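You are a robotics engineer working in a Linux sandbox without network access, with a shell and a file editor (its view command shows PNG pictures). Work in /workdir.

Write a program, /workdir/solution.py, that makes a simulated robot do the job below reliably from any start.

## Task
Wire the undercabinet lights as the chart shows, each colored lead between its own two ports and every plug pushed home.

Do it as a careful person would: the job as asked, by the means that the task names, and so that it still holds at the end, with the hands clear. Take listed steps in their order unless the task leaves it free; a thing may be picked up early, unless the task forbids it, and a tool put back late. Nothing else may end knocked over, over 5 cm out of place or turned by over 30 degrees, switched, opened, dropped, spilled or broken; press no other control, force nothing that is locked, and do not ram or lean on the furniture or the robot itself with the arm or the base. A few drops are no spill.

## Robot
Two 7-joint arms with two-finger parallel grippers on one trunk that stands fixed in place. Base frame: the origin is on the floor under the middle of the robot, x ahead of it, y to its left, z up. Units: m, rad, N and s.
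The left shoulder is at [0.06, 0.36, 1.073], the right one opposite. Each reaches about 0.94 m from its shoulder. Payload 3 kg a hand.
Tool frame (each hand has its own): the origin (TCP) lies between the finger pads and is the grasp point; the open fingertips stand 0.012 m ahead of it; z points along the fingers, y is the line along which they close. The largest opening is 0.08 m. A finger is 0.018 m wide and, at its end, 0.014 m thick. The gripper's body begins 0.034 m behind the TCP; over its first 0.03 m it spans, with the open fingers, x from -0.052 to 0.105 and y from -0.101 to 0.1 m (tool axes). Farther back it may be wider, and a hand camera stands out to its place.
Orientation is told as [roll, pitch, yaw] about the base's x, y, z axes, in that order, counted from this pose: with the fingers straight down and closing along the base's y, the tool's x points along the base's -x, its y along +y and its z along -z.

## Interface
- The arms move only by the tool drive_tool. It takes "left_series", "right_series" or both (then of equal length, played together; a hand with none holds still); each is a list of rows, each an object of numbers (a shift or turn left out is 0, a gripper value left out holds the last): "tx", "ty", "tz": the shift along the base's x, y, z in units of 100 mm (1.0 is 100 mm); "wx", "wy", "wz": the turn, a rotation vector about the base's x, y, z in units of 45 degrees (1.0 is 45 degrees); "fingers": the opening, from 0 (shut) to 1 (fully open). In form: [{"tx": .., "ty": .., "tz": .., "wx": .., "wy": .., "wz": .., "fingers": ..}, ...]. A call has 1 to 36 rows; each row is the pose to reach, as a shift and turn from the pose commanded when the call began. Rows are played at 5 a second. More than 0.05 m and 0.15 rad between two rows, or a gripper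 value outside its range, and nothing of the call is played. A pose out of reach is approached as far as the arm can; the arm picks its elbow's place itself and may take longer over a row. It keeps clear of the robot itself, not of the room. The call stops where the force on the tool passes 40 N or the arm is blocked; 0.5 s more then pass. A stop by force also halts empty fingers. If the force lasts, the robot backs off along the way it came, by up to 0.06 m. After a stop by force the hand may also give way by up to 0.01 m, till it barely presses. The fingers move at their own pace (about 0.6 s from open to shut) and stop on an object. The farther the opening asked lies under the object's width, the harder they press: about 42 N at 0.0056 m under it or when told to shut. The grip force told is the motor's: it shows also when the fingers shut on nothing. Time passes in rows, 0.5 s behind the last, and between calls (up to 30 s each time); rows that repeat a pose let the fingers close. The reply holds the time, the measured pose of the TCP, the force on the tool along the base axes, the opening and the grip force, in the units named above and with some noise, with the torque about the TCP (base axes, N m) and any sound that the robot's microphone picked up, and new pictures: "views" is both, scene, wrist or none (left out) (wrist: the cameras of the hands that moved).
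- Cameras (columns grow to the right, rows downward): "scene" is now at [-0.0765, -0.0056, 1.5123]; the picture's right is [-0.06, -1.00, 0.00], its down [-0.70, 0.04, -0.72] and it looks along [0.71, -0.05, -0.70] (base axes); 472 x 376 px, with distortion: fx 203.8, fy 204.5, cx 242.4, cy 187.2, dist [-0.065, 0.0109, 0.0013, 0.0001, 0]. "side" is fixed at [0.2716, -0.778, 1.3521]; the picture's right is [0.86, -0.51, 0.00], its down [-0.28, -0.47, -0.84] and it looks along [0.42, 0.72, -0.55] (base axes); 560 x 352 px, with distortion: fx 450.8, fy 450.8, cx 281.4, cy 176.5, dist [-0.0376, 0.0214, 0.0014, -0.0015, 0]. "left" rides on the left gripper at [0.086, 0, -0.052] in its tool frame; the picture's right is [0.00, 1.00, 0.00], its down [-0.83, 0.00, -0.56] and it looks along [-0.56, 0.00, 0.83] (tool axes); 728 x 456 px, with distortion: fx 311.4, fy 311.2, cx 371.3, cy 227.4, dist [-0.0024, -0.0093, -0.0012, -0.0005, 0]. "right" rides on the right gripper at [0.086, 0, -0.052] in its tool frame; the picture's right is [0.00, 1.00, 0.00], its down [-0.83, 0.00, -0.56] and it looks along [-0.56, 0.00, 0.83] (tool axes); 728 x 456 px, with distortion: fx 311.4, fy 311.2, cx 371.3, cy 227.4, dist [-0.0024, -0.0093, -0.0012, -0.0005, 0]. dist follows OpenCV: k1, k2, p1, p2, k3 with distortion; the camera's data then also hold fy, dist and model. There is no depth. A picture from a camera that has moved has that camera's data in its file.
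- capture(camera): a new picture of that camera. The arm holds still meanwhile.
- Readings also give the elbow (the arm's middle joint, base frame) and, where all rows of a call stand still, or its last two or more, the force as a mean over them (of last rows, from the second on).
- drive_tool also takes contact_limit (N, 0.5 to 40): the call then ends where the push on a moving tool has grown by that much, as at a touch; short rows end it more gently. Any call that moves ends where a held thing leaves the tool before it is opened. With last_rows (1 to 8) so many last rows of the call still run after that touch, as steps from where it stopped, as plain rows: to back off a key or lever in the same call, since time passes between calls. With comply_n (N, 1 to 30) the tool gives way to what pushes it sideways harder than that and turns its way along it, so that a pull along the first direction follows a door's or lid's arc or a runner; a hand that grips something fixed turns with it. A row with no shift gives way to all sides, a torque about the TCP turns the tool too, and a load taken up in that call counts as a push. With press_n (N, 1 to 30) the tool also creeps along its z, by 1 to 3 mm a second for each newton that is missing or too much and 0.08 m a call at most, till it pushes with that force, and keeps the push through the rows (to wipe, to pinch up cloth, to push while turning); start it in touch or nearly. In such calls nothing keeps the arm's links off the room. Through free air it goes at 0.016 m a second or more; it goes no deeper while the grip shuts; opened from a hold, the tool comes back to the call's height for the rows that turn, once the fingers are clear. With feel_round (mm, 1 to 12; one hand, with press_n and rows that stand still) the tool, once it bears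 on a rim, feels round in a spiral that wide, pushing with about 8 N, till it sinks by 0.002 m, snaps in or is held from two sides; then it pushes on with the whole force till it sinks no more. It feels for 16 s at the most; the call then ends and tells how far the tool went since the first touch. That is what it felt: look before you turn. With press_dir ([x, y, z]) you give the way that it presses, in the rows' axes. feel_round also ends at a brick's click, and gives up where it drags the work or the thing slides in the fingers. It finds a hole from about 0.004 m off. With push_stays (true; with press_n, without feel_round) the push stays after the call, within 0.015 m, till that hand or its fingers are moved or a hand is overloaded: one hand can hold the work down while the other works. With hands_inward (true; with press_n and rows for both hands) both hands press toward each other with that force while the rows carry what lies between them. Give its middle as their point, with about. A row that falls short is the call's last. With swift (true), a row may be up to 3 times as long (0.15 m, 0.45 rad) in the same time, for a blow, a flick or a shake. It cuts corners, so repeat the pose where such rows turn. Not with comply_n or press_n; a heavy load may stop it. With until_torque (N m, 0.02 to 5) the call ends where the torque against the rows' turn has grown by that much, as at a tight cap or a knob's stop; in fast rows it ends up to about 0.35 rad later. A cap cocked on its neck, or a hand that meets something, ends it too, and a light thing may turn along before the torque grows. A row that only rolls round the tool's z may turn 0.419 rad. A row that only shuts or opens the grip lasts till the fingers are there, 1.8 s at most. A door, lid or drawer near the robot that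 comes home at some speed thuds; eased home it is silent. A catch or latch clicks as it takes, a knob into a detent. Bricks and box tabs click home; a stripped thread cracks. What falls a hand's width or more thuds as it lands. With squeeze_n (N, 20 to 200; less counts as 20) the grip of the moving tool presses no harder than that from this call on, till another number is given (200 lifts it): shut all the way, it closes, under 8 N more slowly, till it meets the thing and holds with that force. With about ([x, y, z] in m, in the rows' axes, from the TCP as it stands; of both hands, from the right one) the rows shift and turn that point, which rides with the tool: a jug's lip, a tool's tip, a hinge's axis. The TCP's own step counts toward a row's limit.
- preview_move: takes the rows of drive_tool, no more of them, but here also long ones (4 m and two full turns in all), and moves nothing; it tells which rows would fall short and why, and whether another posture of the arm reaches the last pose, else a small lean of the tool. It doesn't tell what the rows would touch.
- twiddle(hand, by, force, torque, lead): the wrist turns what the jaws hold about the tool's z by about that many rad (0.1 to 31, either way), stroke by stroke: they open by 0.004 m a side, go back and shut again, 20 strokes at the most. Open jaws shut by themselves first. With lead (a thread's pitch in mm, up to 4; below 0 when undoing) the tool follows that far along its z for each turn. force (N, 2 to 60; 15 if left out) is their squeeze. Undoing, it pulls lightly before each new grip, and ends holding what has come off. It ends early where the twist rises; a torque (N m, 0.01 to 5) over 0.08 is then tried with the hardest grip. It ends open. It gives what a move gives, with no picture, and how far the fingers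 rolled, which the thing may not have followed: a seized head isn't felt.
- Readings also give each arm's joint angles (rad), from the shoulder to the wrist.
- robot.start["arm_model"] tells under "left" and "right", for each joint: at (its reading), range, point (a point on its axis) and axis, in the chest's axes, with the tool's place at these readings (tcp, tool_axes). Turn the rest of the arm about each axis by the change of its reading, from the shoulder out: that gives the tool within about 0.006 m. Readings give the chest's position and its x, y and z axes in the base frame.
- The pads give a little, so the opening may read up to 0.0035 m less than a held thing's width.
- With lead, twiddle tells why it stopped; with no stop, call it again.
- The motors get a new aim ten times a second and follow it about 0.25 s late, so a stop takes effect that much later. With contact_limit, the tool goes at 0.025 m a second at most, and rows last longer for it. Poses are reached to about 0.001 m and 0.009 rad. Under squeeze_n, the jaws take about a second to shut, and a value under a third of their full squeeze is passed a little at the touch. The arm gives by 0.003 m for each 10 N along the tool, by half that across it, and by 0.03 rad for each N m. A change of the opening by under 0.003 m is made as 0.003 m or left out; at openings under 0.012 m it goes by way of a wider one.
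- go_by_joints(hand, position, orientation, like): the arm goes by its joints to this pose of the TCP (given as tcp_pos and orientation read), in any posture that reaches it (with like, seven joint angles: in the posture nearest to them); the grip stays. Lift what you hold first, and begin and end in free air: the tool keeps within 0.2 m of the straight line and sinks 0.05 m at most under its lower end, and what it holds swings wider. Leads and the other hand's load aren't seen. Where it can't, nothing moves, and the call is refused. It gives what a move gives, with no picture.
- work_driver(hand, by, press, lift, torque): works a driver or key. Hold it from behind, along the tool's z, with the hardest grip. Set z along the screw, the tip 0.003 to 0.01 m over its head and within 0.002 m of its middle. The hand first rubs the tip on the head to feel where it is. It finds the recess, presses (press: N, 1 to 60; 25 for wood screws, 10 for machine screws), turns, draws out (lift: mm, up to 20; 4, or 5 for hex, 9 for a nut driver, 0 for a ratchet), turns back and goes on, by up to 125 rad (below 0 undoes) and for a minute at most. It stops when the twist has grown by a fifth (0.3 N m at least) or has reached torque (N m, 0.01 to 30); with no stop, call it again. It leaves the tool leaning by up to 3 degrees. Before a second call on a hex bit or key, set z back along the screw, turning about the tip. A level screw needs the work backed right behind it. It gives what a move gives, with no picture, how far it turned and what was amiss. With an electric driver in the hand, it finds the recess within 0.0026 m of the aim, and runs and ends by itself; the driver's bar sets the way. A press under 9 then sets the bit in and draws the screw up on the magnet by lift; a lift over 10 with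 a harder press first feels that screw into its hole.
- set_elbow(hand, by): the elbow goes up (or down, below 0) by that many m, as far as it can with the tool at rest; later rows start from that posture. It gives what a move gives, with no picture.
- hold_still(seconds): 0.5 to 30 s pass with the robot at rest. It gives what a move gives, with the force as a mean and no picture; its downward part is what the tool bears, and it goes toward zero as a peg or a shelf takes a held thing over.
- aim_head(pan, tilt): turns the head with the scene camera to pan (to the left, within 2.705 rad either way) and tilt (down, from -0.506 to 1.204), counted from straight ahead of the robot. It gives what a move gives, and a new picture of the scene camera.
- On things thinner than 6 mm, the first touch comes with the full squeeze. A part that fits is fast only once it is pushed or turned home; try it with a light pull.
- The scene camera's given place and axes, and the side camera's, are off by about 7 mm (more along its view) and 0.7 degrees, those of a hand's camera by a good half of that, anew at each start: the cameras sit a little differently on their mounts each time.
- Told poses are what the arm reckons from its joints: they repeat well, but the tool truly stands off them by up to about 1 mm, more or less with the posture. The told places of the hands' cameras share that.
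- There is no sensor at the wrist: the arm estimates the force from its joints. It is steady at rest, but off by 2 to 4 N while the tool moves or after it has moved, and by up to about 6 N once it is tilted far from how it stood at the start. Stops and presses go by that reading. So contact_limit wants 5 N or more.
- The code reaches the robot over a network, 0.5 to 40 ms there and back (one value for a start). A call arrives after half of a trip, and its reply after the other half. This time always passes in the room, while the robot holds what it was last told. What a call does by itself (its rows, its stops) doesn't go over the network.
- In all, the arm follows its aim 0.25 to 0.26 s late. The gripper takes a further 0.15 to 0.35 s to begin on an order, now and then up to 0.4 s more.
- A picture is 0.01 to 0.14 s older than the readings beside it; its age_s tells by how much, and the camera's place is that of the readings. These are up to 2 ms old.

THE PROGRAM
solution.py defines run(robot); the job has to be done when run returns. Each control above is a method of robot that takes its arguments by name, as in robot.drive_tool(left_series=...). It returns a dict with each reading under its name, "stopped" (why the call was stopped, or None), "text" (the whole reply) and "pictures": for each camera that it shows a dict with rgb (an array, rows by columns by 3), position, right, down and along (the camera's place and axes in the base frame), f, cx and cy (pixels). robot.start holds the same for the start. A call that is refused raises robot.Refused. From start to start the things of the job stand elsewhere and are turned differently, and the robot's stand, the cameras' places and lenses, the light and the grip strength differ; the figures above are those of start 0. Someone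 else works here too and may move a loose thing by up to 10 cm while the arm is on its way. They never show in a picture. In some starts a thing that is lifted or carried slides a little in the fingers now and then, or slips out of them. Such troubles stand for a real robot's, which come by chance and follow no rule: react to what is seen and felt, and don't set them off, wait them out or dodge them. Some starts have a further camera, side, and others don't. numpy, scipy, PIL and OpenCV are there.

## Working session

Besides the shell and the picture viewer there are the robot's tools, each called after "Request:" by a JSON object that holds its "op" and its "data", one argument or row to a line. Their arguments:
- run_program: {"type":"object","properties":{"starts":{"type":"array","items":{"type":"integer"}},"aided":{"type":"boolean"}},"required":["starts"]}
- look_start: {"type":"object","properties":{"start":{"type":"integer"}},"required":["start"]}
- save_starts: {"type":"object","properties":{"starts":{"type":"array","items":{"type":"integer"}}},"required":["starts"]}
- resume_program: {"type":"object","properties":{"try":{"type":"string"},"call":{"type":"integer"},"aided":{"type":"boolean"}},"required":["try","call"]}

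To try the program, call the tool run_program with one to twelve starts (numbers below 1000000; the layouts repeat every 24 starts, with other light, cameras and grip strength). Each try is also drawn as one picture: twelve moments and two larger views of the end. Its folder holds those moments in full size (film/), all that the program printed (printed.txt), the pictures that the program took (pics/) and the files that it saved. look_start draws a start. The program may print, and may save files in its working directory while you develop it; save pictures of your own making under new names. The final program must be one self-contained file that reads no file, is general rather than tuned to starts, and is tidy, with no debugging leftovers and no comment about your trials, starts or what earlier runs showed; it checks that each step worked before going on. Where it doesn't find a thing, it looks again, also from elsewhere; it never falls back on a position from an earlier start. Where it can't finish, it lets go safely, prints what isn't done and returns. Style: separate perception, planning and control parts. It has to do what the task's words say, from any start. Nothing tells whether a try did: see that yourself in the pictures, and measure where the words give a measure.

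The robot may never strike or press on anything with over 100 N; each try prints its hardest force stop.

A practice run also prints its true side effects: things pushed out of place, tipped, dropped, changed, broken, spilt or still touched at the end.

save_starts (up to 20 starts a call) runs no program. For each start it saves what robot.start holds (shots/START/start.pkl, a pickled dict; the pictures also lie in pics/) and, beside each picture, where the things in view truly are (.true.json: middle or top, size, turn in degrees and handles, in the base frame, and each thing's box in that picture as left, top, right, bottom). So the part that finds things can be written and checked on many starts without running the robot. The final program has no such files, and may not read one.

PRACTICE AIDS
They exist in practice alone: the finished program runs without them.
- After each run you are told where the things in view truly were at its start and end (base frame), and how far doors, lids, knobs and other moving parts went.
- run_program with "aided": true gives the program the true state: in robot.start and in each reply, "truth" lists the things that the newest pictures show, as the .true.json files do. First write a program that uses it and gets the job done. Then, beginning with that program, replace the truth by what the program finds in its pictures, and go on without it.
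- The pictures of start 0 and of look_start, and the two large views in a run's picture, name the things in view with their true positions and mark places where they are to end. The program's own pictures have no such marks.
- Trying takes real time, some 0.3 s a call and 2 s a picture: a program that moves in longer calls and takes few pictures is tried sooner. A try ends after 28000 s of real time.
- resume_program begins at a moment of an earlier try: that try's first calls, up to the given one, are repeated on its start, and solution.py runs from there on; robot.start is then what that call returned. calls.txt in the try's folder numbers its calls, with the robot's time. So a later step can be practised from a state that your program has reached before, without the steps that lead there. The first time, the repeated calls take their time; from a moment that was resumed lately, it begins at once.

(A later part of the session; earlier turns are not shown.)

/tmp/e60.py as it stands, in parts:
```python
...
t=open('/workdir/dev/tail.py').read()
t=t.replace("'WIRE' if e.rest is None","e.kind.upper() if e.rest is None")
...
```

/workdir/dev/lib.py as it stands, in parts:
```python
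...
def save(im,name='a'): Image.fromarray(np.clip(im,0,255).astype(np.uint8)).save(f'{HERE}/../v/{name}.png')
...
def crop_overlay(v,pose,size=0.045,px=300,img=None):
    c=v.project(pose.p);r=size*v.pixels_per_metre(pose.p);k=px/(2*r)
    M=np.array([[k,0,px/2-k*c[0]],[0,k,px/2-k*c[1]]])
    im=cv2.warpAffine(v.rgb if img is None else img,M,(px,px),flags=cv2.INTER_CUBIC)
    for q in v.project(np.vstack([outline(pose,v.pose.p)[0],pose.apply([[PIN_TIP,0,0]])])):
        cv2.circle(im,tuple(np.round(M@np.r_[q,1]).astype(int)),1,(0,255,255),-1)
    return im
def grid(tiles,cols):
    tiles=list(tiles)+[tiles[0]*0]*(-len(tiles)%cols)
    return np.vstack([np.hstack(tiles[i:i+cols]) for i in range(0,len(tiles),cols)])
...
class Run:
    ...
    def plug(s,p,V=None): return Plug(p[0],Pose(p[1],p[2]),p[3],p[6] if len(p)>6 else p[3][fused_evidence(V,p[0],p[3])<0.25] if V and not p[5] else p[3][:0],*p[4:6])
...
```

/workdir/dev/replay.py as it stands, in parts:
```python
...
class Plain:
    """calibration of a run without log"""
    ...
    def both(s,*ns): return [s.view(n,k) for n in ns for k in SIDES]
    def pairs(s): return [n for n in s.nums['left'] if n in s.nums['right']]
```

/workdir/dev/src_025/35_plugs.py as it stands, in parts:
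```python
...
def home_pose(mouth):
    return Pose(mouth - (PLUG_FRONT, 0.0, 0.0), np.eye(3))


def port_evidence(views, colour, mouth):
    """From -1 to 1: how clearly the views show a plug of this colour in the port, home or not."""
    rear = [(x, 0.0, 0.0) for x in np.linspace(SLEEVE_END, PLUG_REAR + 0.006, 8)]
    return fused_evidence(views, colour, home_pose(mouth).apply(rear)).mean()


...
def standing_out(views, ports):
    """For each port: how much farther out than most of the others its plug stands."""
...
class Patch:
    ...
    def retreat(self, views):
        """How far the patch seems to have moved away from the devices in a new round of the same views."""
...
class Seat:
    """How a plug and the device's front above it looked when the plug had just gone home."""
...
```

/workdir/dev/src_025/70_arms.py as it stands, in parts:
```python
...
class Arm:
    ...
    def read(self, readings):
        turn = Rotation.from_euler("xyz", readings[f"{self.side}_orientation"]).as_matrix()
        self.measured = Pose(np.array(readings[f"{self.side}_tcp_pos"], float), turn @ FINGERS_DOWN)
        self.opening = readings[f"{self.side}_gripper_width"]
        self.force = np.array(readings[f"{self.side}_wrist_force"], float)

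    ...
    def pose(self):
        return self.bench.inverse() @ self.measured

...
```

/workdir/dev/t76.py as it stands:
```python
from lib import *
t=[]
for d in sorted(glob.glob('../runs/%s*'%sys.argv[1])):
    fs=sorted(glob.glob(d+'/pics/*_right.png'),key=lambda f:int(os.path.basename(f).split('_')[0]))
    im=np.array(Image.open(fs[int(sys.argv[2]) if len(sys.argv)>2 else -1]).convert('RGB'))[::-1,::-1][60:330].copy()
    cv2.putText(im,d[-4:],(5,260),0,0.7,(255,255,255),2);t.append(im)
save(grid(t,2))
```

View /workdir/v/a.png

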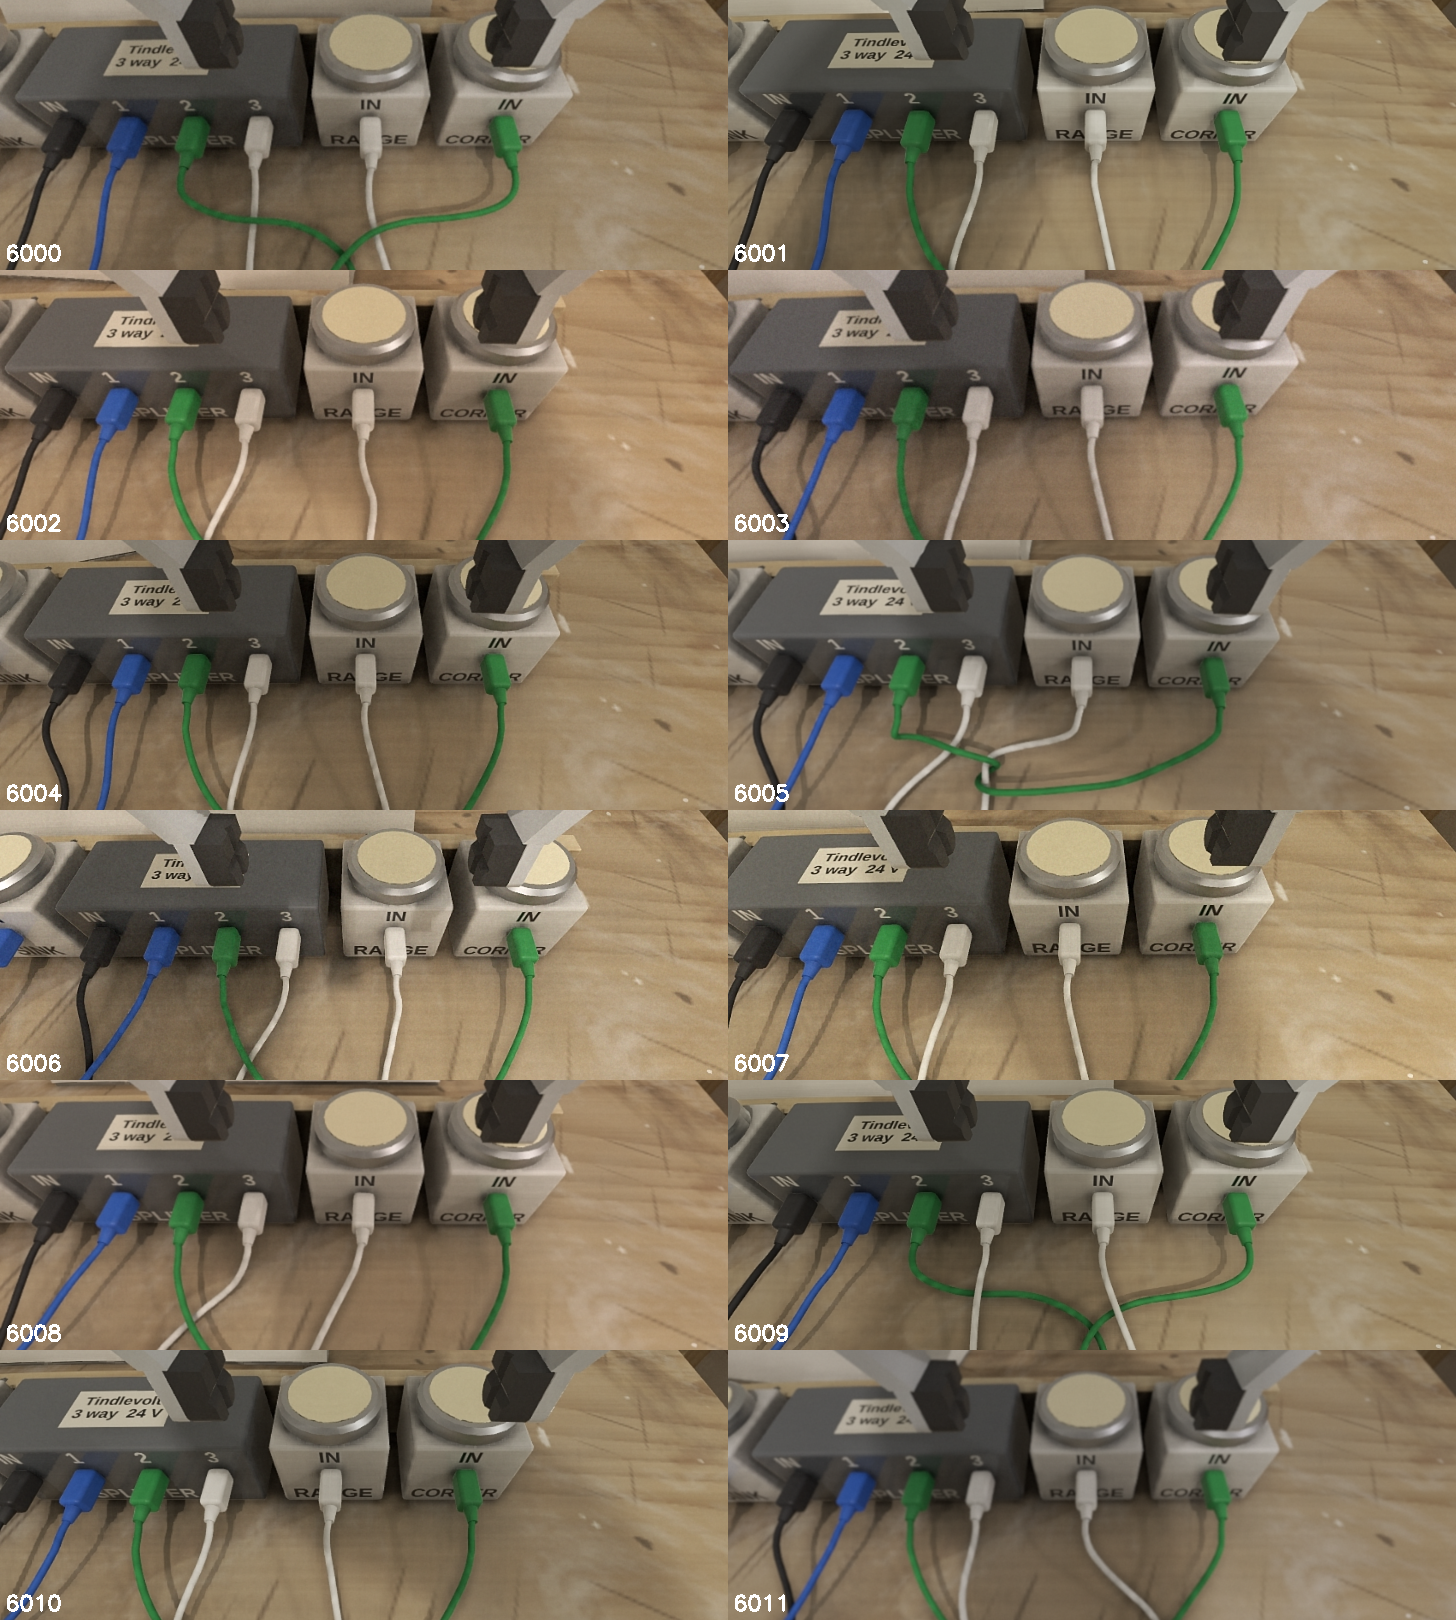

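Request:
{"op": "run_program", "data": {
  "starts": [6012,6013,6014,6015,6016,6017,6018,6019,6020,6021,6022,6023]
}}

```text
start 6012: the program ran to its end; ended at 556 s after 241 calls; force stops 1, the hardest at 45 N; side effects: none; picture: runs/026_start6012/film.png
truly, at the start (base frame, m): yellow lead middle [0.594, 0.098, 0.743]; yellow plug middle [0.662, 0.17, 0.747], turned -59.0 degrees; yellow plug middle [0.69, 0.122, 0.747], turned -59.0 degrees; red lead middle [0.655, 0.009, 0.744]; red plug middle [0.727, 0.071, 0.747], turned -71.0 degrees; red plug middle [0.758, 0.02, 0.747], turned -67.0 degrees; blue lead middle [0.655, -0.019, 0.744]; blue plug middle [0.747, -0.066, 0.747], turned -131.0 degrees; blue plug middle [0.704, -0.101, 0.747], turned -130.0 degrees; black lead middle [0.641, -0.265, 0.743]; black plug middle [0.725, -0.21, 0.747], turned -72.0 degrees; black plug middle [0.742, -0.268, 0.747], turned -76.0 degrees; white lead middle [0.624, -0.361, 0.744]; white plug middle [0.738, -0.36, 0.747], turned -98.0 degrees; white plug middle [0.694, -0.392, 0.748], turned -90.0 degrees; green lead middle [0.609, -0.447, 0.744]
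truly, at the end (base frame, m): yellow lead middle [0.693, 0.05, 0.757]; yellow plug middle [0.786, 0.105, 0.775], turned -90.0 degrees; yellow plug middle [0.786, -0.005, 0.775], turned -90.0 degrees; red lead middle [0.693, 0.101, 0.76]; red plug middle [0.786, 0.175, 0.775], turned -90.0 degrees; red plug middle [0.786, 0.04, 0.775], turned -90.0 degrees; blue lead middle [0.695, -0.178, 0.757]; blue plug middle [0.786, -0.128, 0.775], turned -91.0 degrees; blue plug middle [0.786, -0.249, 0.775], turned -91.0 degrees; black lead middle [0.698, -0.137, 0.756]; black plug middle [0.785, -0.05, 0.774], turned -90.0 degrees; black plug middle [0.785, -0.204, 0.775], turned -89.0 degrees; white lead middle [0.692, -0.378, 0.757]; white plug middle [0.786, -0.339, 0.775], turned -90.0 degrees; white plug middle [0.786, -0.414, 0.775], turned -90.0 degrees; green lead middle [0.703, -0.397, 0.762]
All plugs are home.

start 6013: the program ran to its end; ended at 645 s after 277 calls; force stops 0; side effects: none; picture: runs/026_start6013/film.png
truly, at the start (base frame, m): yellow lead middle [0.606, 0.21, 0.744]; yellow plug middle [0.69, 0.279, 0.747], turned -61.0 degrees; yellow plug middle [0.695, 0.22, 0.747], turned -63.0 degrees; red lead middle [0.671, 0.182, 0.749]; red plug middle [0.721, 0.115, 0.748], turned 49.0 degrees; red plug middle [0.693, 0.093, 0.747], turned 3.0 degrees; blue lead middle [0.558, -0.063, 0.742]; blue plug middle [0.648, -0.019, 0.747], turned -80.0 degrees; blue plug middle [0.657, -0.075, 0.747], turned -80.0 degrees; black lead middle [0.644, -0.129, 0.743]; black plug middle [0.734, -0.087, 0.747], turned -83.0 degrees; black plug middle [0.742, -0.142, 0.747], turned -83.0 degrees; white lead middle [0.661,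 -0.306, 0.743]; white plug middle [0.735, -0.239, 0.747], turned -64.0 degrees; white plug middle [0.759, -0.29, 0.747], turned -64.0 degrees; green lead middle [0.684, -0.423, 0.743]
truly, at the end (base frame, m): yellow lead middle [0.755, 0.057, 0.762]; yellow plug middle [0.786, 0.155, 0.775], turned -89.0 degrees; yellow plug middle [0.786, 0.045, 0.775], turned -90.0 degrees; red lead middle [0.693, 0.158, 0.759]; red plug middle [0.786, 0.225, 0.775], turned -90.0 degrees; red plug middle [0.785, 0.09, 0.775], turned -91.0 degrees; blue lead middle [0.693, -0.138, 0.758]; blue plug middle [0.786, -0.078, 0.775], turned -90.0 degrees; blue plug middle [0.786, -0.198, 0.775], turned -90.0 degrees; black lead middle [0.696, -0.077, 0.757]; black plug middle [0.786, 0.0, 0.775], turned -90.0 degrees; black plug middle [0.786, -0.153, 0.775], turned -90.0 degrees; white lead middle [0.692, -0.328, 0.758]; white plug middle [0.786, -0.288, 0.775], turned -90.0 degrees; white plug middle [0.786, -0.364, 0.775], turned -90.0 degrees; green lead middle [0.704, -0.349, 0.761]
All plugs are home.

start 6014: the program ran to its end; ended at 434 s after 195 calls; force stops 2, the hardest at 43 N; side effects: none; picture: runs/026_start6014/film.png
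truly, at the start (base frame, m): yellow lead middle [0.6, 0.416, 0.743]; yellow plug middle [0.698, 0.424, 0.747], turned -101.0 degrees; yellow plug middle [0.687, 0.369, 0.747], turned -102.0 degrees; red lead middle [0.528, 0.236, 0.74]; red plug middle [0.608, 0.295, 0.747], turned -70.0 degrees; red plug middle [0.627, 0.242, 0.747], turned -70.0 degrees; blue lead middle [0.623, 0.189, 0.744]; blue plug middle [0.723, 0.214, 0.747], turned -98.0 degrees; blue plug middle [0.715, 0.159, 0.747], turned -98.0 degrees; black lead middle [0.651, 0.127, 0.743]; black plug middle [0.747, 0.104, 0.747], turned -120.0 degrees; black plug middle [0.719, 0.055, 0.747], turned -120.0 degrees; white lead middle [0.588, -0.073, 0.743]; white plug middle [0.684, -0.047, 0.747], turned -91.0 degrees; white plug middle [0.683, -0.103, 0.747], turned -91.0 degrees; green lead middle [0.677, -0.243, 0.743]
truly, at the end (base frame, m): yellow lead middle [0.693, 0.3, 0.757]; yellow plug middle [0.786, 0.355, 0.775], turned -90.0 degrees; yellow plug middle [0.786, 0.245, 0.775], turned -90.0 degrees; red lead middle [0.702, 0.354, 0.773]; red plug middle [0.786, 0.29, 0.775], turned -82.0 degrees; red plug middle [0.786, 0.424, 0.775], turned -89.0 degrees; blue lead middle [0.693, 0.054, 0.758]; blue plug middle [0.786, 0.122, 0.775], turned -90.0 degrees; blue plug middle [0.786, 0.001, 0.775], turned -90.0 degrees; black lead middle [0.695, 0.124, 0.759]; black plug middle [0.786, 0.2, 0.775], turned -90.0 degrees; black plug middle [0.786, 0.046, 0.775], turned -90.0 degrees; white lead middle [0.692, -0.127, 0.757]; white plug middle [0.786, -0.089, 0.775], turned -90.0 degrees; white plug middle [0.786, -0.164, 0.775], turned -90.0 degrees; green lead middle [0.703, -0.148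, 0.763]
All plugs are home.

start 6015: the program ran to its end; ended at 533 s after 237 calls; force stops 2, the hardest at 40 N; side effects: none; picture: runs/026_start6015/film.png
truly, at the start (base frame, m): yellow lead middle [0.601, 0.376, 0.743]; yellow plug middle [0.699, 0.381, 0.747], turned -104.0 degrees; yellow plug middle [0.686, 0.326, 0.747], turned -104.0 degrees; red lead middle [0.636, 0.227, 0.743]; red plug middle [0.733, 0.25, 0.747], turned -93.0 degrees; red plug middle [0.73, 0.194, 0.747], turned -93.0 degrees; blue lead middle [0.545, 0.003, 0.742]; blue plug middle [0.624, 0.063, 0.747], turned -69.0 degrees; blue plug middle [0.644, 0.011, 0.747], turned -69.0 degrees; black lead middle [0.608, -0.06, 0.743]; black plug middle [0.71, -0.053, 0.747], turned -115.0 degrees; black plug middle [0.686, -0.104, 0.747], turned -115.0 degrees; white lead middle [0.66, -0.191, 0.743]; white plug middle [0.754, -0.157, 0.747], turned -86.0 degrees; white plug middle [0.757, -0.213, 0.747], turned -87.0 degrees; green lead middle [0.566, -0.346, 0.743]
truly, at the end (base frame, m): yellow lead middle [0.693, 0.201, 0.757]; yellow plug middle [0.786, 0.255, 0.775], turned -90.0 degrees; yellow plug middle [0.786, 0.145, 0.774], turned -91.0 degrees; red lead middle [0.694, 0.257, 0.756]; red plug middle [0.786, 0.325, 0.775], turned -90.0 degrees; red plug middle [0.786, 0.19, 0.775], turned -90.0 degrees; blue lead middle [0.693, -0.04, 0.757]; blue plug middle [0.784, 0.022, 0.774], turned -89.0 degrees; blue plug middle [0.786, -0.098, 0.775], turned -90.0 degrees; black lead middle [0.698, 0.014, 0.756]; black plug middle [0.786, 0.1, 0.775], turned -90.0 degrees; black plug middle [0.785, -0.053, 0.774], turned -91.0 degrees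; white lead middle [0.717, -0.219, 0.762]; white plug middle [0.786, -0.188, 0.775], turned -90.0 degrees; white plug middle [0.785, -0.264, 0.774], turned 2.0 degrees; green lead middle [0.702, -0.25, 0.767]
All plugs are home.

start 6016: the program ran to its end; ended at 492 s after 215 calls; force stops 0; side effects: none; picture: runs/026_start6016/film.png
truly, at the start (base frame, m): yellow lead middle [0.575, 0.295, 0.743]; yellow plug middle [0.67, 0.267, 0.747], turned -123.0 degrees; yellow plug middle [0.639, 0.22, 0.747], turned -123.0 degrees; red lead middle [0.66, 0.124, 0.743]; red plug middle [0.752, 0.163, 0.747], turned -84.0 degrees; red plug middle [0.758, 0.107, 0.747], turned -84.0 degrees; blue lead middle [0.575, -0.039, 0.743]; blue plug middle [0.668, -0.004, 0.747], turned -86.0 degrees; blue plug middle [0.672, -0.06, 0.747], turned -86.0 degrees; black lead middle [0.653, -0.168, 0.743]; black plug middle [0.752, -0.159, 0.747], turned -101.0 degrees; black plug middle [0.742, -0.214, 0.747], turned -101.0 degrees; white lead middle [0.666, -0.337, 0.743]; white plug middle [0.74, -0.271, 0.747], turned -64.0 degrees; white plug middle [0.764, -0.321, 0.747], turned -64.0 degrees; green lead middle [0.635, -0.448, 0.743]
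truly, at the end (base frame, m): yellow lead middle [0.693, 0.099, 0.757]; yellow plug middle [0.786, 0.155, 0.775], turned -90.0 degrees; yellow plug middle [0.786, 0.045, 0.775], turned -90.0 degrees; red lead middle [0.694, 0.157, 0.756]; red plug middle [0.786, 0.225, 0.775], turned -90.0 degrees; red plug middle [0.786, 0.09, 0.775], turned -90.0 degrees; blue lead middle [0.7, -0.114, 0.758]; blue plug middle [0.786, -0.078, 0.775], turned -90.0 degrees; blue plug middle [0.786, -0.199, 0.775], turned -90.0 degrees; black lead middle [0.697, -0.091, 0.758]; black plug middle [0.786, 0.0, 0.775], turned -90.0 degrees; black plug middle [0.786, -0.154, 0.775], turned -90.0 degrees; white lead middle [0.692, -0.324, 0.756]; white plug middle [0.786, -0.289, 0.775], turned -90.0 degrees; white plug middle [0.785, -0.364, 0.774], turned -90.0 degrees; green lead middle [0.703, -0.35, 0.762]
All plugs are home.

start 6017: the program ran to its end; ended at 459 s after 203 calls; force stops 0; side effects: none; picture: runs/026_start6017/film.png
truly, at the start (base frame, m): yellow lead middle [0.618, 0.102, 0.744]; yellow plug middle [0.696, 0.16, 0.747], turned -71.0 degrees; yellow plug middle [0.717, 0.109, 0.747], turned -69.0 degrees; red lead middle [0.616, 0.082, 0.744]; red plug middle [0.712, 0.06, 0.748], turned -116.0 degrees; red plug middle [0.687, 0.015, 0.747], turned -115.0 degrees; blue lead middle [0.634, -0.097, 0.743]; blue plug middle [0.732, -0.078, 0.747], turned -95.0 degrees; blue plug middle [0.727, -0.134, 0.747], turned -95.0 degrees; black lead middle [0.602, -0.211, 0.743]; black plug middle [0.701, -0.213, 0.747], turned -108.0 degrees; black plug middle [0.684, -0.267, 0.747], turned -108.0 degrees; white lead middle [0.669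, -0.329, 0.743]; white plug middle [0.768, -0.32, 0.747], turned -101.0 degrees; white plug middle [0.757, -0.374, 0.747], turned -101.0 degrees; green lead middle [0.583, -0.52, 0.743]
truly, at the end (base frame, m): yellow lead middle [0.693, 0.051, 0.757]; yellow plug middle [0.786, 0.105, 0.775], turned -90.0 degrees; yellow plug middle [0.786, -0.005, 0.775], turned -90.0 degrees; red lead middle [0.695, 0.105, 0.758]; red plug middle [0.786, 0.175, 0.775], turned -90.0 degrees; red plug middle [0.786, 0.04, 0.775], turned -90.0 degrees; blue lead middle [0.694, -0.175, 0.759]; blue plug middle [0.786, -0.128, 0.775], turned -90.0 degrees; blue plug middle [0.786, -0.248, 0.775], turned -90.0 degrees; black lead middle [0.703, -0.15, 0.761]; black plug middle [0.786, -0.05, 0.775], turned -89.0 degrees; black plug middle [0.786, -0.204, 0.775], turned -90.0 degrees; white lead middle [0.692, -0.375, 0.757]; white plug middle [0.786, -0.339, 0.775], turned -90.0 degrees; white plug middle [0.785, -0.415, 0.775], turned -88.0 degrees; green lead middle [0.703, -0.4, 0.763]
All plugs are home.

start 6018: the program ran to its end; ended at 504 s after 225 calls; force stops 3, the hardest at 42 N; side effects: none; picture: runs/026_start6018/film.png
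truly, at the start (base frame, m): yellow lead middle [0.674, 0.442, 0.743]; yellow plug middle [0.773, 0.439, 0.747], turned -108.0 degrees; yellow plug middle [0.756, 0.386, 0.747], turned -108.0 degrees; red lead middle [0.594, 0.329, 0.743]; red plug middle [0.693, 0.32, 0.747], turned -111.0 degrees; red plug middle [0.672, 0.268, 0.747], turned -111.0 degrees; blue lead middle [0.619, 0.205, 0.743]; blue plug middle [0.717, 0.191, 0.747], turned -114.0 degrees; blue plug middle [0.694, 0.14, 0.747], turned -114.0 degrees; black lead middle [0.665, -0.009, 0.743]; black plug middle [0.74, 0.051, 0.747], turned -61.0 degrees; black plug middle [0.767, 0.002, 0.747], turned -61.0 degrees; white lead middle [0.594, -0.09, 0.743]; white plug middle [0.688, -0.057, 0.747], turned -87.0 degrees; white plug middle [0.691, -0.113, 0.747], turned -87.0 degrees; green lead middle [0.683, -0.218, 0.743]
truly, at the end (base frame, m): yellow lead middle [0.693, 0.303, 0.757]; yellow plug middle [0.786, 0.355, 0.775], turned -90.0 degrees; yellow plug middle [0.786, 0.245, 0.775], turned -90.0 degrees; red lead middle [0.698, 0.342, 0.757]; red plug middle [0.786, 0.425, 0.775], turned -90.0 degrees; red plug middle [0.786, 0.29, 0.775], turned -90.0 degrees; blue lead middle [0.698, 0.076, 0.762]; blue plug middle [0.786, 0.122, 0.775], turned -90.0 degrees; blue plug middle [0.786, 0.001, 0.775], turned 93.0 degrees; black lead middle [0.695, 0.126, 0.758]; black plug middle [0.786, 0.2, 0.775], turned -90.0 degrees; black plug middle [0.786, 0.046, 0.775], turned -90.0 degrees; white lead middle [0.692, -0.126, 0.757]; white plug middle [0.786, -0.089, 0.775], turned -90.0 degrees; white plug middle [0.786, -0.164, 0.775], turned -90.0 degrees; green lead middle [0.703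, -0.148, 0.763]
All plugs are home.

start 6019: the program ran to its end; ended at 536 s after 239 calls; force stops 0; side effects: none; picture: runs/026_start6019/film.png
truly, at the start (base frame, m): yellow lead middle [0.554, 0.217, 0.742]; yellow plug middle [0.652, 0.212, 0.747], turned -109.0 degrees; yellow plug middle [0.634, 0.159, 0.747], turned -109.0 degrees; red lead middle [0.687, 0.133, 0.748]; red plug middle [0.754, 0.213, 0.747], turned -64.0 degrees; red plug middle [0.778, 0.163, 0.747], turned -64.0 degrees; blue lead middle [0.621, 0.089, 0.743]; blue plug middle [0.719, 0.075, 0.747], turned -115.0 degrees; blue plug middle [0.696, 0.024, 0.747], turned -115.0 degrees; black lead middle [0.598, -0.191, 0.743]; black plug middle [0.67, -0.122, 0.747], turned -63.0 degrees; black plug middle [0.696, -0.172, 0.747], turned -63.0 degrees; white lead middle [0.628, -0.314, 0.743]; white plug middle [0.7, -0.246, 0.747], turned -63.0 degrees; white plug middle [0.725, -0.295, 0.747], turned -63.0 degrees; green lead middle [0.639, -0.459, 0.743]
truly, at the end (base frame, m): yellow lead middle [0.693, 0.15, 0.757]; yellow plug middle [0.786, 0.205, 0.775], turned -90.0 degrees; yellow plug middle [0.786, 0.095, 0.775], turned -90.0 degrees; red lead middle [0.693, 0.197, 0.761]; red plug middle [0.786, 0.275, 0.775], turned -90.0 degrees; red plug middle [0.785, 0.14, 0.776], turned -90.0 degrees; blue lead middle [0.693, -0.087, 0.757]; blue plug middle [0.786, -0.028, 0.775], turned -90.0 degrees; blue plug middle [0.786, -0.148, 0.775], turned -90.0 degrees; black lead middle [0.695, -0.026, 0.758]; black plug middle [0.786, 0.05, 0.775], turned -90.0 degrees; black plug middle [0.785, -0.103, 0.774], turned -90.0 degrees; white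 lead middle [0.692, -0.276, 0.757]; white plug middle [0.786, -0.238, 0.775], turned -90.0 degrees; white plug middle [0.786, -0.314, 0.775], turned -90.0 degrees; green lead middle [0.703, -0.298, 0.763]
All plugs are home.

start 6020: the program ran to its end; ended at 466 s after 206 calls; force stops 1, the hardest at 42 N; side effects: none; picture: runs/026_start6020/film.png
truly, at the start (base frame, m): yellow lead middle [0.675, 0.249, 0.743]; yellow plug middle [0.76, 0.299, 0.747], turned -76.0 degrees; yellow plug middle [0.773, 0.245, 0.747], turned -76.0 degrees; red lead middle [0.537, 0.088, 0.741]; red plug middle [0.623, 0.138, 0.747], turned -77.0 degrees; red plug middle [0.636, 0.083, 0.747], turned -77.0 degrees; blue lead middle [0.547, -0.021, 0.742]; blue plug middle [0.638, 0.016, 0.747], turned -84.0 degrees; blue plug middle [0.644, -0.039, 0.747], turned -84.0 degrees; black lead middle [0.674, -0.141, 0.743]; black plug middle [0.746, -0.08, 0.747], turned -64.0 degrees; black plug middle [0.771, -0.13, 0.747], turned -64.0 degrees; white lead middle [0.59, -0.191, 0.743]; white plug middle [0.688, -0.206, 0.747], turned -116.0 degrees; white plug middle [0.664, -0.257, 0.747], turned -116.0 degrees; green lead middle [0.609, -0.296, 0.743]
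truly, at the end (base frame, m): yellow lead middle [0.693, 0.151, 0.757]; yellow plug middle [0.786, 0.205, 0.775], turned -90.0 degrees; yellow plug middle [0.786, 0.095, 0.775], turned -91.0 degrees; red lead middle [0.705, 0.207, 0.775]; red plug middle [0.785, 0.14, 0.774], turned -92.0 degrees; red plug middle [0.786, 0.274, 0.775], turned -89.0 degrees; blue lead middle [0.71, -0.066, 0.768]; blue plug middle [0.786, -0.149, 0.775], turned -90.0 degrees; blue plug middle [0.785, -0.028, 0.775], turned -162.0 degrees; black lead middle [0.695, -0.032, 0.767]; black plug middle [0.786, 0.05, 0.775], turned -90.0 degrees; black plug middle [0.786, -0.104, 0.775], turned -90.0 degrees; white lead middle [0.692, -0.286, 0.758]; white plug middle [0.786, -0.239, 0.775], turned -90.0 degrees; white plug middle [0.786, -0.314, 0.775], turned -90.0 degrees; green lead middle [0.704, -0.299, 0.758]
All plugs are home.

start 6021: the program ran to its end; ended at 456 s after 203 calls; force stops 1, the hardest at 42 N; side effects: none; picture: runs/026_start6021/film.png
truly, at the start (base frame, m): yellow lead middle [0.593, 0.374, 0.743]; yellow plug middle [0.691, 0.384, 0.747], turned -100.0 degrees; yellow plug middle [0.681, 0.329, 0.747], turned -100.0 degrees; red lead middle [0.6, 0.203, 0.743]; red plug middle [0.699, 0.205, 0.747], turned -105.0 degrees; red plug middle [0.685, 0.151, 0.747], turned -105.0 degrees; blue lead middle [0.586, 0.07, 0.744]; blue plug middle [0.679, 0.106, 0.747], turned -85.0 degrees; blue plug middle [0.684, 0.05, 0.747], turned -86.0 degrees; black lead middle [0.657, 0.047, 0.743]; black plug middle [0.756, 0.042, 0.747], turned -109.0 degrees; black plug middle [0.737, -0.011, 0.747], turned -109.0 degrees; white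 lead middle [0.61, -0.157, 0.743]; white plug middle [0.705, -0.128, 0.747], turned -89.0 degrees; white plug middle [0.706, -0.184, 0.747], turned -89.0 degrees; green lead middle [0.608, -0.274, 0.743]
truly, at the end (base frame, m): yellow lead middle [0.693, 0.201, 0.757]; yellow plug middle [0.786, 0.255, 0.775], turned -90.0 degrees; yellow plug middle [0.785, 0.145, 0.774], turned -90.0 degrees; red lead middle [0.694, 0.257, 0.756]; red plug middle [0.786, 0.325, 0.775], turned -90.0 degrees; red plug middle [0.786, 0.19, 0.775], turned -90.0 degrees; blue lead middle [0.693, -0.039, 0.757]; blue plug middle [0.786, 0.022, 0.774], turned -90.0 degrees; blue plug middle [0.786, -0.099, 0.775], turned -90.0 degrees; black lead middle [0.696, 0.023, 0.757]; black plug middle [0.786, 0.1, 0.775], turned -90.0 degrees; black plug middle [0.786, -0.054, 0.775], turned -90.0 degrees; white lead middle [0.692, -0.227, 0.757]; white plug middle [0.786, -0.189, 0.775], turned -90.0 degrees; white plug middle [0.786, -0.264, 0.775], turned -90.0 degrees; green lead middle [0.703, -0.25, 0.762]
All plugs are home.

start 6022: the program ran to its end; ended at 465 s after 214 calls; force stops 2, the hardest at 40 N; side effects: none; picture: runs/026_start6022/film.png
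truly, at the start (base frame, m): yellow lead middle [0.671, 0.18, 0.743]; yellow plug middle [0.751, 0.237, 0.747], turned -71.0 degrees; yellow plug middle [0.77, 0.184, 0.747], turned -71.0 degrees; red lead middle [0.645, 0.053, 0.743]; red plug middle [0.726, 0.11, 0.747], turned -71.0 degrees; red plug middle [0.744, 0.057, 0.747], turned -71.0 degrees; blue lead middle [0.572, -0.101, 0.743]; blue plug middle [0.638, -0.027, 0.747], turned -58.0 degrees; blue plug middle [0.668, -0.074, 0.747], turned -58.0 degrees; black lead middle [0.629, -0.233, 0.743]; black plug middle [0.686, -0.154, 0.747], turned -56.0 degrees; black plug middle [0.726, -0.199, 0.747], turned -54.0 degrees; white lead middle [0.613, -0.276, 0.745]; white plug middle [0.711, -0.299, 0.747], turned -116.0 degrees; white plug middle [0.684, -0.341, 0.747], turned -117.0 degrees; green lead middle [0.595, -0.399, 0.743]
truly, at the end (base frame, m): yellow lead middle [0.693, 0.101, 0.757]; yellow plug middle [0.786, 0.155, 0.775], turned -90.0 degrees; yellow plug middle [0.786, 0.045, 0.775], turned -90.0 degrees; red lead middle [0.694, 0.152, 0.759]; red plug middle [0.785, 0.225, 0.776], turned -90.0 degrees; red plug middle [0.786, 0.09, 0.775], turned -90.0 degrees; blue lead middle [0.694, -0.132, 0.757]; blue plug middle [0.786, -0.078, 0.775], turned -90.0 degrees; blue plug middle [0.786, -0.199, 0.775], turned -90.0 degrees; black lead middle [0.696, -0.084, 0.758]; black plug middle [0.786, 0.0, 0.775], turned -90.0 degrees; black plug middle [0.786, -0.154, 0.775], turned -90.0 degrees; white lead middle [0.692, -0.326, 0.757]; white plug middle [0.785, -0.289, 0.774], turned -90.0 degrees; white plug middle [0.786, -0.364, 0.775], turned -90.0 degrees; green lead middle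 [0.703, -0.348, 0.763]
All plugs are home.

start 6023: the program ran to its end; ended at 473 s after 216 calls; force stops 1, the hardest at 42 N; side effects: none; picture: runs/026_start6023/film.png
truly, at the start (base frame, m): yellow lead middle [0.599, 0.23, 0.744]; yellow plug middle [0.684, 0.281, 0.747], turned -75.0 degrees; yellow plug middle [0.697, 0.227, 0.747], turned -76.0 degrees; red lead middle [0.598, 0.138, 0.745]; red plug middle [0.693, 0.162, 0.747], turned -92.0 degrees; red plug middle [0.693, 0.106, 0.747], turned -92.0 degrees; blue lead middle [0.639, 0.009, 0.743]; blue plug middle [0.738, 0.004, 0.747], turned -109.0 degrees; blue plug middle [0.72, -0.049, 0.747], turned -110.0 degrees; black lead middle [0.653, -0.141, 0.743]; black plug middle [0.736, -0.117, 0.747], turned -70.0 degrees; black plug middle [0.755, -0.17, 0.747], turned -70.0 degrees; white lead middle [0.593, -0.206, 0.743]; white plug middle [0.69, -0.187, 0.747], turned -95.0 degrees; white plug middle [0.685, -0.242, 0.747], turned -95.0 degrees; green lead middle [0.617, -0.396, 0.743]
truly, at the end (base frame, m): yellow lead middle [0.7, 0.156, 0.77]; yellow plug middle [0.785, 0.205, 0.775], turned -89.0 degrees; yellow plug middle [0.785, 0.095, 0.776], turned -90.0 degrees; red lead middle [0.694, 0.211, 0.756]; red plug middle [0.786, 0.275, 0.775], turned -90.0 degrees; red plug middle [0.786, 0.14, 0.775], turned -90.0 degrees; blue lead middle [0.695, -0.088, 0.758]; blue plug middle [0.786, -0.028, 0.775], turned -90.0 degrees; blue plug middle [0.786, -0.148, 0.775], turned -90.0 degrees; black lead middle [0.698, -0.008, 0.759]; black plug middle [0.786, 0.05, 0.775], turned -89.0 degrees; black plug middle [0.786, -0.103, 0.775], turned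 -91.0 degrees; white lead middle [0.692, -0.278, 0.757]; white plug middle [0.786, -0.239, 0.775], turned -90.0 degrees; white plug middle [0.786, -0.314, 0.775], turned -90.0 degrees; green lead middle [0.703, -0.299, 0.763]
All plugs are home.
```

```bash
cd /workdir/dev; python t76.py 026; cp ../v/a.png ../v/b.png; cat replay.py; grep -h -A12 '"blue plug' ../runs/026_start6015/pics/*true* 2>/dev/null | head -3; ls ../runs/026_start6015/pics | tail -8; ls ../runs/026_start6015/film
```

```text
from lib import *
class Plain:
    """calibration of a run without log"""
    def __init__(s,name):
        s.dir=f'{HERE}/../runs/{name}';s.nums={k:sorted(int(os.path.basename(f)[:3]) for f in glob.glob(s.dir+f'/pics/*_{k}.png')) for k in SIDES}
        c=s.dir+'/cal.pkl'
        if os.path.exists(c):
            m,b,s.ports=pickle.load(open(c,'rb'));s.mount={k:Pose(*x) for k,x in m.items()};s.bench={k:Pose(*x) for k,x in b.items()}
        else:
            s.mount=dict.fromkeys(SIDES,SAME_PLACE);s.bench=dict.fromkeys(SIDES,SAME_PLACE);pts=[];m={}
            V=lambda k,n:[s.view(i,k) for i in s.nums[k][:n]]
            for k in SIDES:
                v=V(k,5);m[k],p=calibrate_mount(v,matched_features(v),(24.0,9.0,3.0,1.8));pts.append(p)
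            b=find_bench(np.vstack(pts),rough_top(np.vstack(pts)),0.5);b=Pose(np.r_[b.p[:2],0.740],b.axes);s.mount=m;s.bench=dict.fromkeys(SIDES,b)
            for k in SIDES*2:
                mo,be=refine_calibration(V(k,8));s.mount[k]=s.mount[k]@mo;s.bench[k]=s.bench[k]@be
            for k in SIDES: s.mount[k]=s.mount[k].shifted((-finger_offset(V(k,8)),0,0))
            gap=sideways_gap(V('left',8),V('right',8))
            for k,g in zip(SIDES,(1,-1)): s.bench[k]=s.bench[k].shifted(s.bench[k].axes[:,1]*g*gap/2)
            s.ports=find_ports(V('left',8)+V('right',8),12)
            pickle.dump(({k:(x.p,x.axes) for k,x in s.mount.items()},{k:(x.p,x.axes) for k,x in s.bench.items()},s.ports),open(c,'wb'))
        s.chart=tuple(dict(r='red',y='yellow',k='black',b='blue',g='green',w='white')[c] for c in 'ryrykbkbgwwg');s.sh={k:b.inverse().apply(SHOULDERS[k]) for k,b in s.bench.items()}
    def view(s,n,k,opening=0.08): return View(picture(s.dir+f'/pics/{n:03d}_{k}.png'),opening,s.mount[k],s.bench[k].inverse())
    def both(s,*ns): return [s.view(n,k) for n in ns for k in SIDES]
    def pairs(s): return [n for n in s.nums['left'] if n in s.nums['right']]
273_left.json
273_left.png
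273_right.json
273_right.png
274_left.json
274_left.png
274_right.json
274_right.png
00_0s.png
01_26s.png
02_45s.png
03_81s.png
04_113s.png
05_150s.png
06_178s.png
07_231s.png
08_283s.png
09_353s.png
10_430s.png
11_533s.png
```

View /workdir/v/b.png

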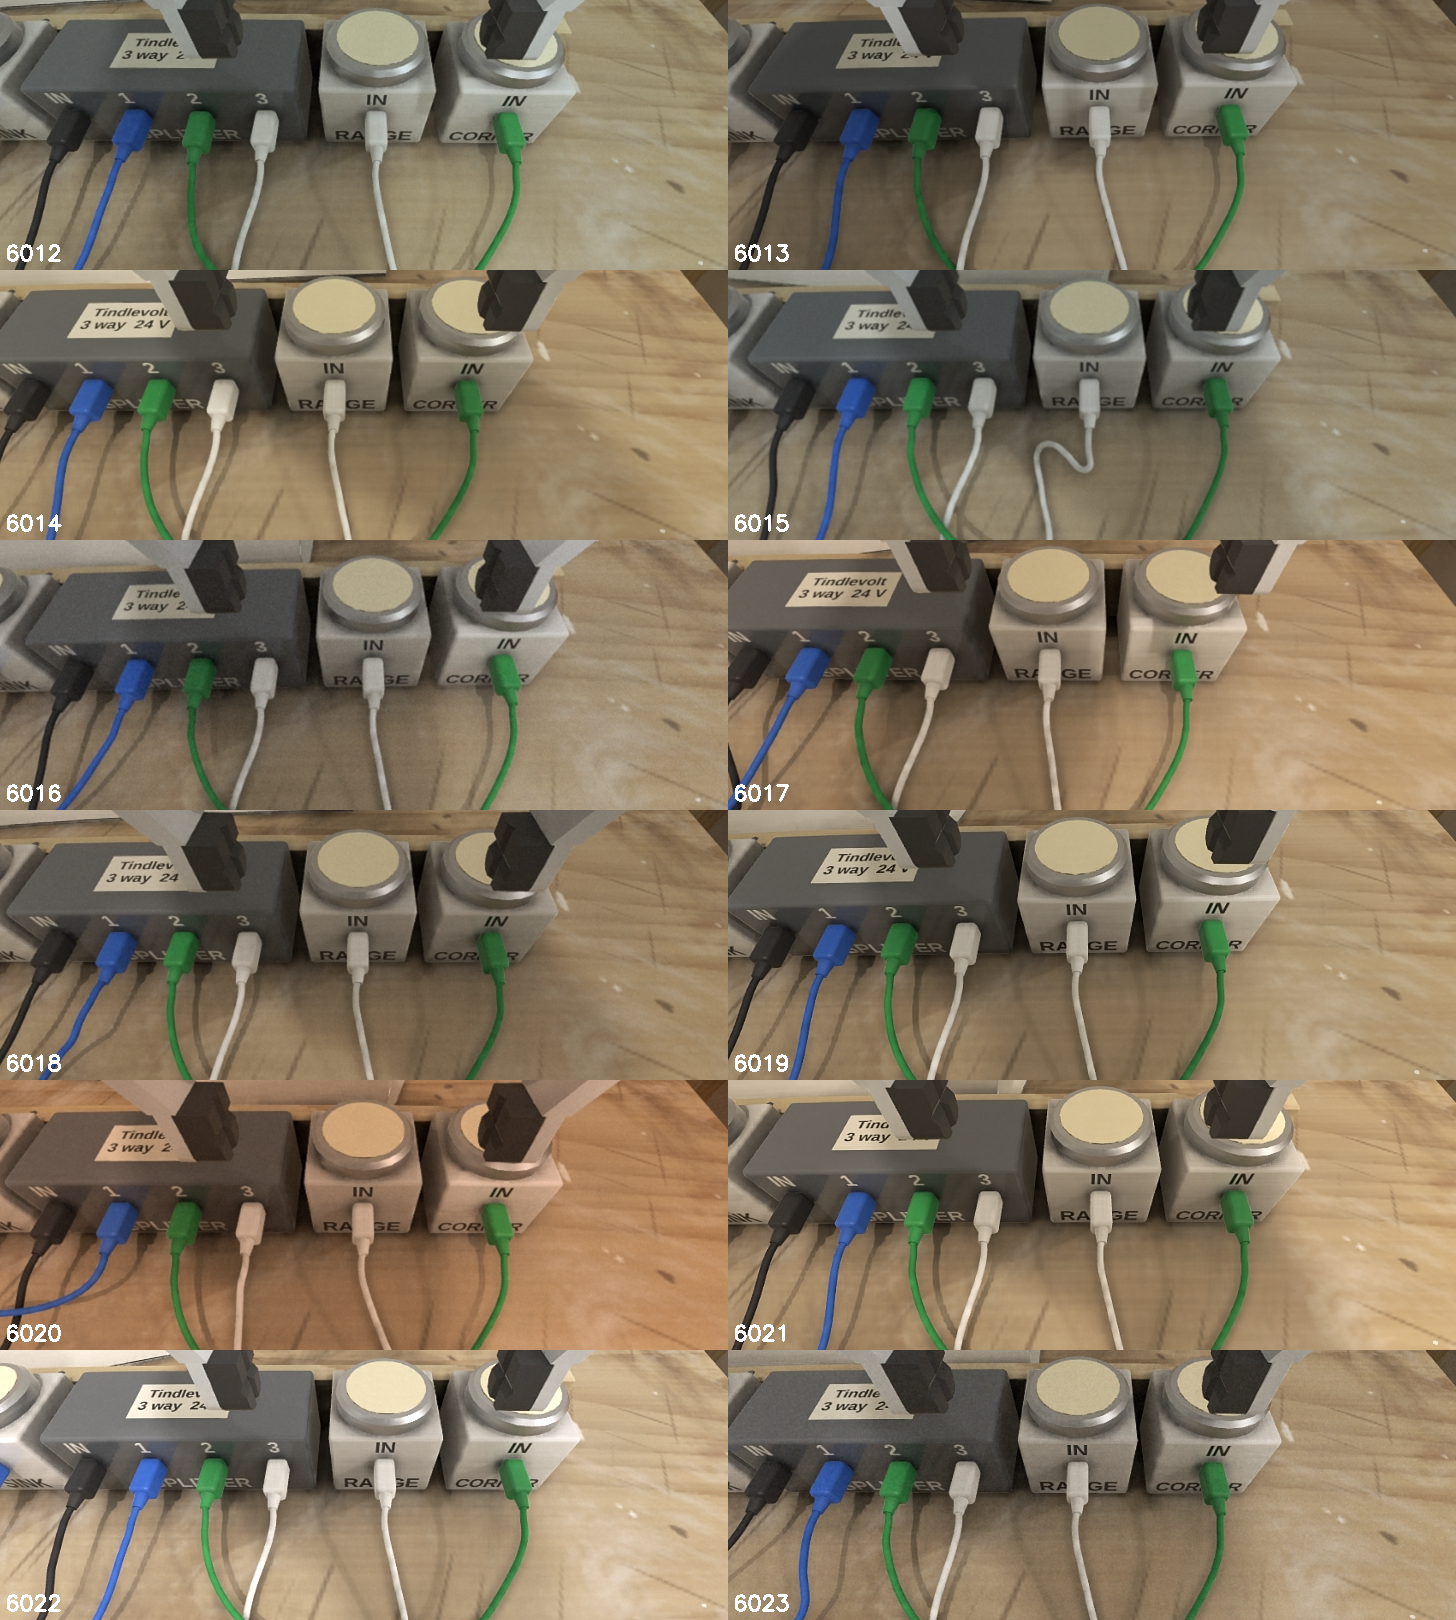

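```bash
cd /workdir/dev; cat > t77.py <<'E'
from replay import *
R=Plain(sys.argv[1]);port=int(sys.argv[2]);P=R.pairs();m=R.ports[port];col=R.chart[port]
rounds=[(a,b) for a,b in zip(P,P[1:]) if b==a+1 and a>12]
seat=None;t=[]
for a,b in rounds:
    V=R.both(a,b);ev=port_evidence(V,col,m)
    if ev>0.3 and seat is None: seat=Seat(V,m)
    print(a,round(ev,2),seat and (round(1000*seat.plug.retreat(V),1),round(1000*seat.front.retreat(V),1)),end=' | ')
    if seat:
        v=min(V,key=lambda v:np.linalg.norm(v.pose.p-m));im=crop_overlay(v,home_pose(m),0.035,300)[::-1,::-1].copy();cv2.putText(im,str(a),(5,20),0,0.6,(255,255,255),1);t.append(im)
V=R.both(*P[-2:]);print((1000*standing_out(V,R.ports)).round(1))
save(grid(t[:8]+t[8:][-4:],6))
E
python t77.py 026_start6015 5
```

```text
21 -0.76 None | 22 -0.76 None | 25 -0.83 None | 43 -0.91 None | 59 -0.92 None | 75 -0.92 None | 91 -0.93 None | 136 -0.91 None | 150 -0.92 None | 163 -0.92 None | 178 -0.92 None | 205 -0.89 None | 217 -0.9 None | 231 -0.9 None | 245 -0.89 None | 257 -0.9 None | 271 0.92 (np.float64(0.0), np.float64(0.0)) | 272 0.94 (np.float64(-0.2), np.float64(-0.2)) | 273 0.93 (np.float64(-0.4), np.float64(-0.2)) | [-0.6 -1.6 -1.1 -1.6 -2.1  0.6 -5.4  0.6  1.1  0.9  2.6  1.1]
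```

View /workdir/v/a.png

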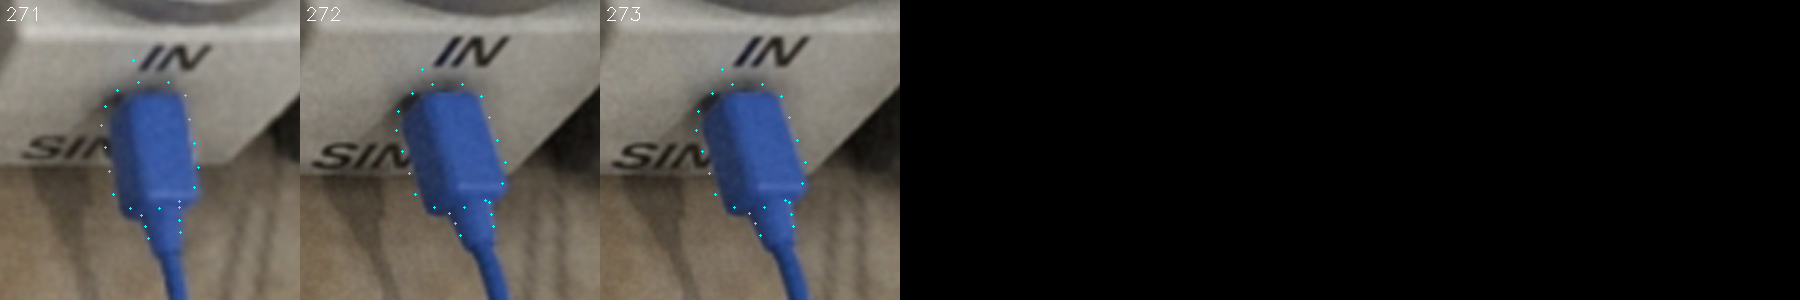

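```bash
cd /workdir/dev; tail -22 ../runs/026_start6015/calls.txt | tr '\n' ';'; ls ../runs/026_start6015/pics/*.png | tail -16 | xargs -n1 basename | tr '\n' ' '; python - <<'E'
from replay import *
R=Plain('026_start6015')
fs=sorted(glob.glob(R.dir+'/pics/2[56]*.png'))[-4:];print(fs)
save(grid([np.array(Image.open(f).convert('RGB'))[::-1,::-1] for f in fs],2))
E
# distribution of depth at the end of pushes in dev runs
python - <<'E'
from lib import *
import re
for d in sorted(glob.glob('../runs/023*')):
    t=open(d+'/log.txt').read()
    print(d[-4:],[float(m) for m in re.findall(r'PUSH ok \[(\S+),',t)])
E
```

```text
216 489.8 s drive_tool;217 490.9 s drive_tool;218 492.2 s drive_tool;219 496.5 s drive_tool;220 498.7 s drive_tool;221 500.1 s drive_tool;222 503.1 s drive_tool;223 503.1 s capture;224 504.0 s drive_tool;225 506.1 s drive_tool;226 507.2 s drive_tool;227 512.4 s drive_tool;228 512.4 s capture;229 514.7 s drive_tool;230 516.0 s drive_tool;231 517.3 s drive_tool;232 521.2 s drive_tool;233 523.4 s drive_tool;234 525.5 s drive_tool;235 529.0 s drive_tool;236 530.5 s drive_tool;237 533.2 s drive_tool;246_right.png 248_right.png 257_left.png 257_right.png 258_left.png 258_right.png 260_left.png 265_left.png 271_left.png 271_right.png 272_left.png 272_right.png 273_left.png 273_right.png 274_left.png 274_right.png ['/workdir/dev/../runs/026_start6015/pics/258_left.png', '/workdir/dev/../runs/026_start6015/pics/258_right.png', '/workdir/dev/../runs/026_start6015/pics/260_left.png', '/workdir/dev/../runs/026_start6015/pics/265_left.png']
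4008 [-14.9, -14.3, -13.9, -14.0, -14.7, -13.6, -15.6, -14.8, -16.0, -14.4, -14.7, -15.3, -14.9, -14.4]
4011 [-14.8, -14.6, -14.8, -14.1, -15.8, -15.4, -14.9, -15.0, -16.6, -13.7, -14.5, -10.8]
4013 [-15.0, -16.2, -14.8, -16.7, -15.3, -14.9, -14.3, -14.8, -13.8, -15.1, -16.2, -14.5, -13.4, -18.3]
4014 [-16.7, -16.0, -14.5, -16.9, -15.5, -14.0, -16.1, -17.2, -14.7, -15.0, -16.5, -17.4, -16.4]
4015 [-14.9, -14.9, -14.8, -14.1, -14.7, -14.7, -14.6, -15.5, -16.8, -14.3, -14.8, -14.0]
5018 [-14.8, -15.1, -14.1, -15.0, -15.9, -17.8, -19.6, -15.1, -17.3, -15.2, -15.3, -14.5]
5025 [-14.9, -14.5, -15.5, -15.4, -14.6, -14.9, -14.3, -14.4, -14.5, -14.5, -13.6, -13.5]
5026 [-14.7, -14.5, -14.5, -15.0, -14.9, -13.8, -15.4, -15.0, -14.8, -15.6, -15.2, -14.2]
5028 [-15.5, -17.0, -15.1, -14.4, -14.9, -20.3, -15.8, -13.8, -20.7, -14.0, -14.6, -13.1]
5030 [-14.6, -14.0, -14.5, -14.3, -14.4, -15.4, -16.1, -15.6, -15.8, -15.0, -14.9, -14.2]
5033 [-13.9, -16.3, -16.1, -14.9, -15.0, -14.6, -14.8, -14.1, -13.3, -15.3, -15.3, -15.5]
5039 [-14.9, -15.6, -15.1, -15.0, -15.5, -14.8, -15.0, -15.3, -16.7, -15.6, -13.8, -17.6]
```

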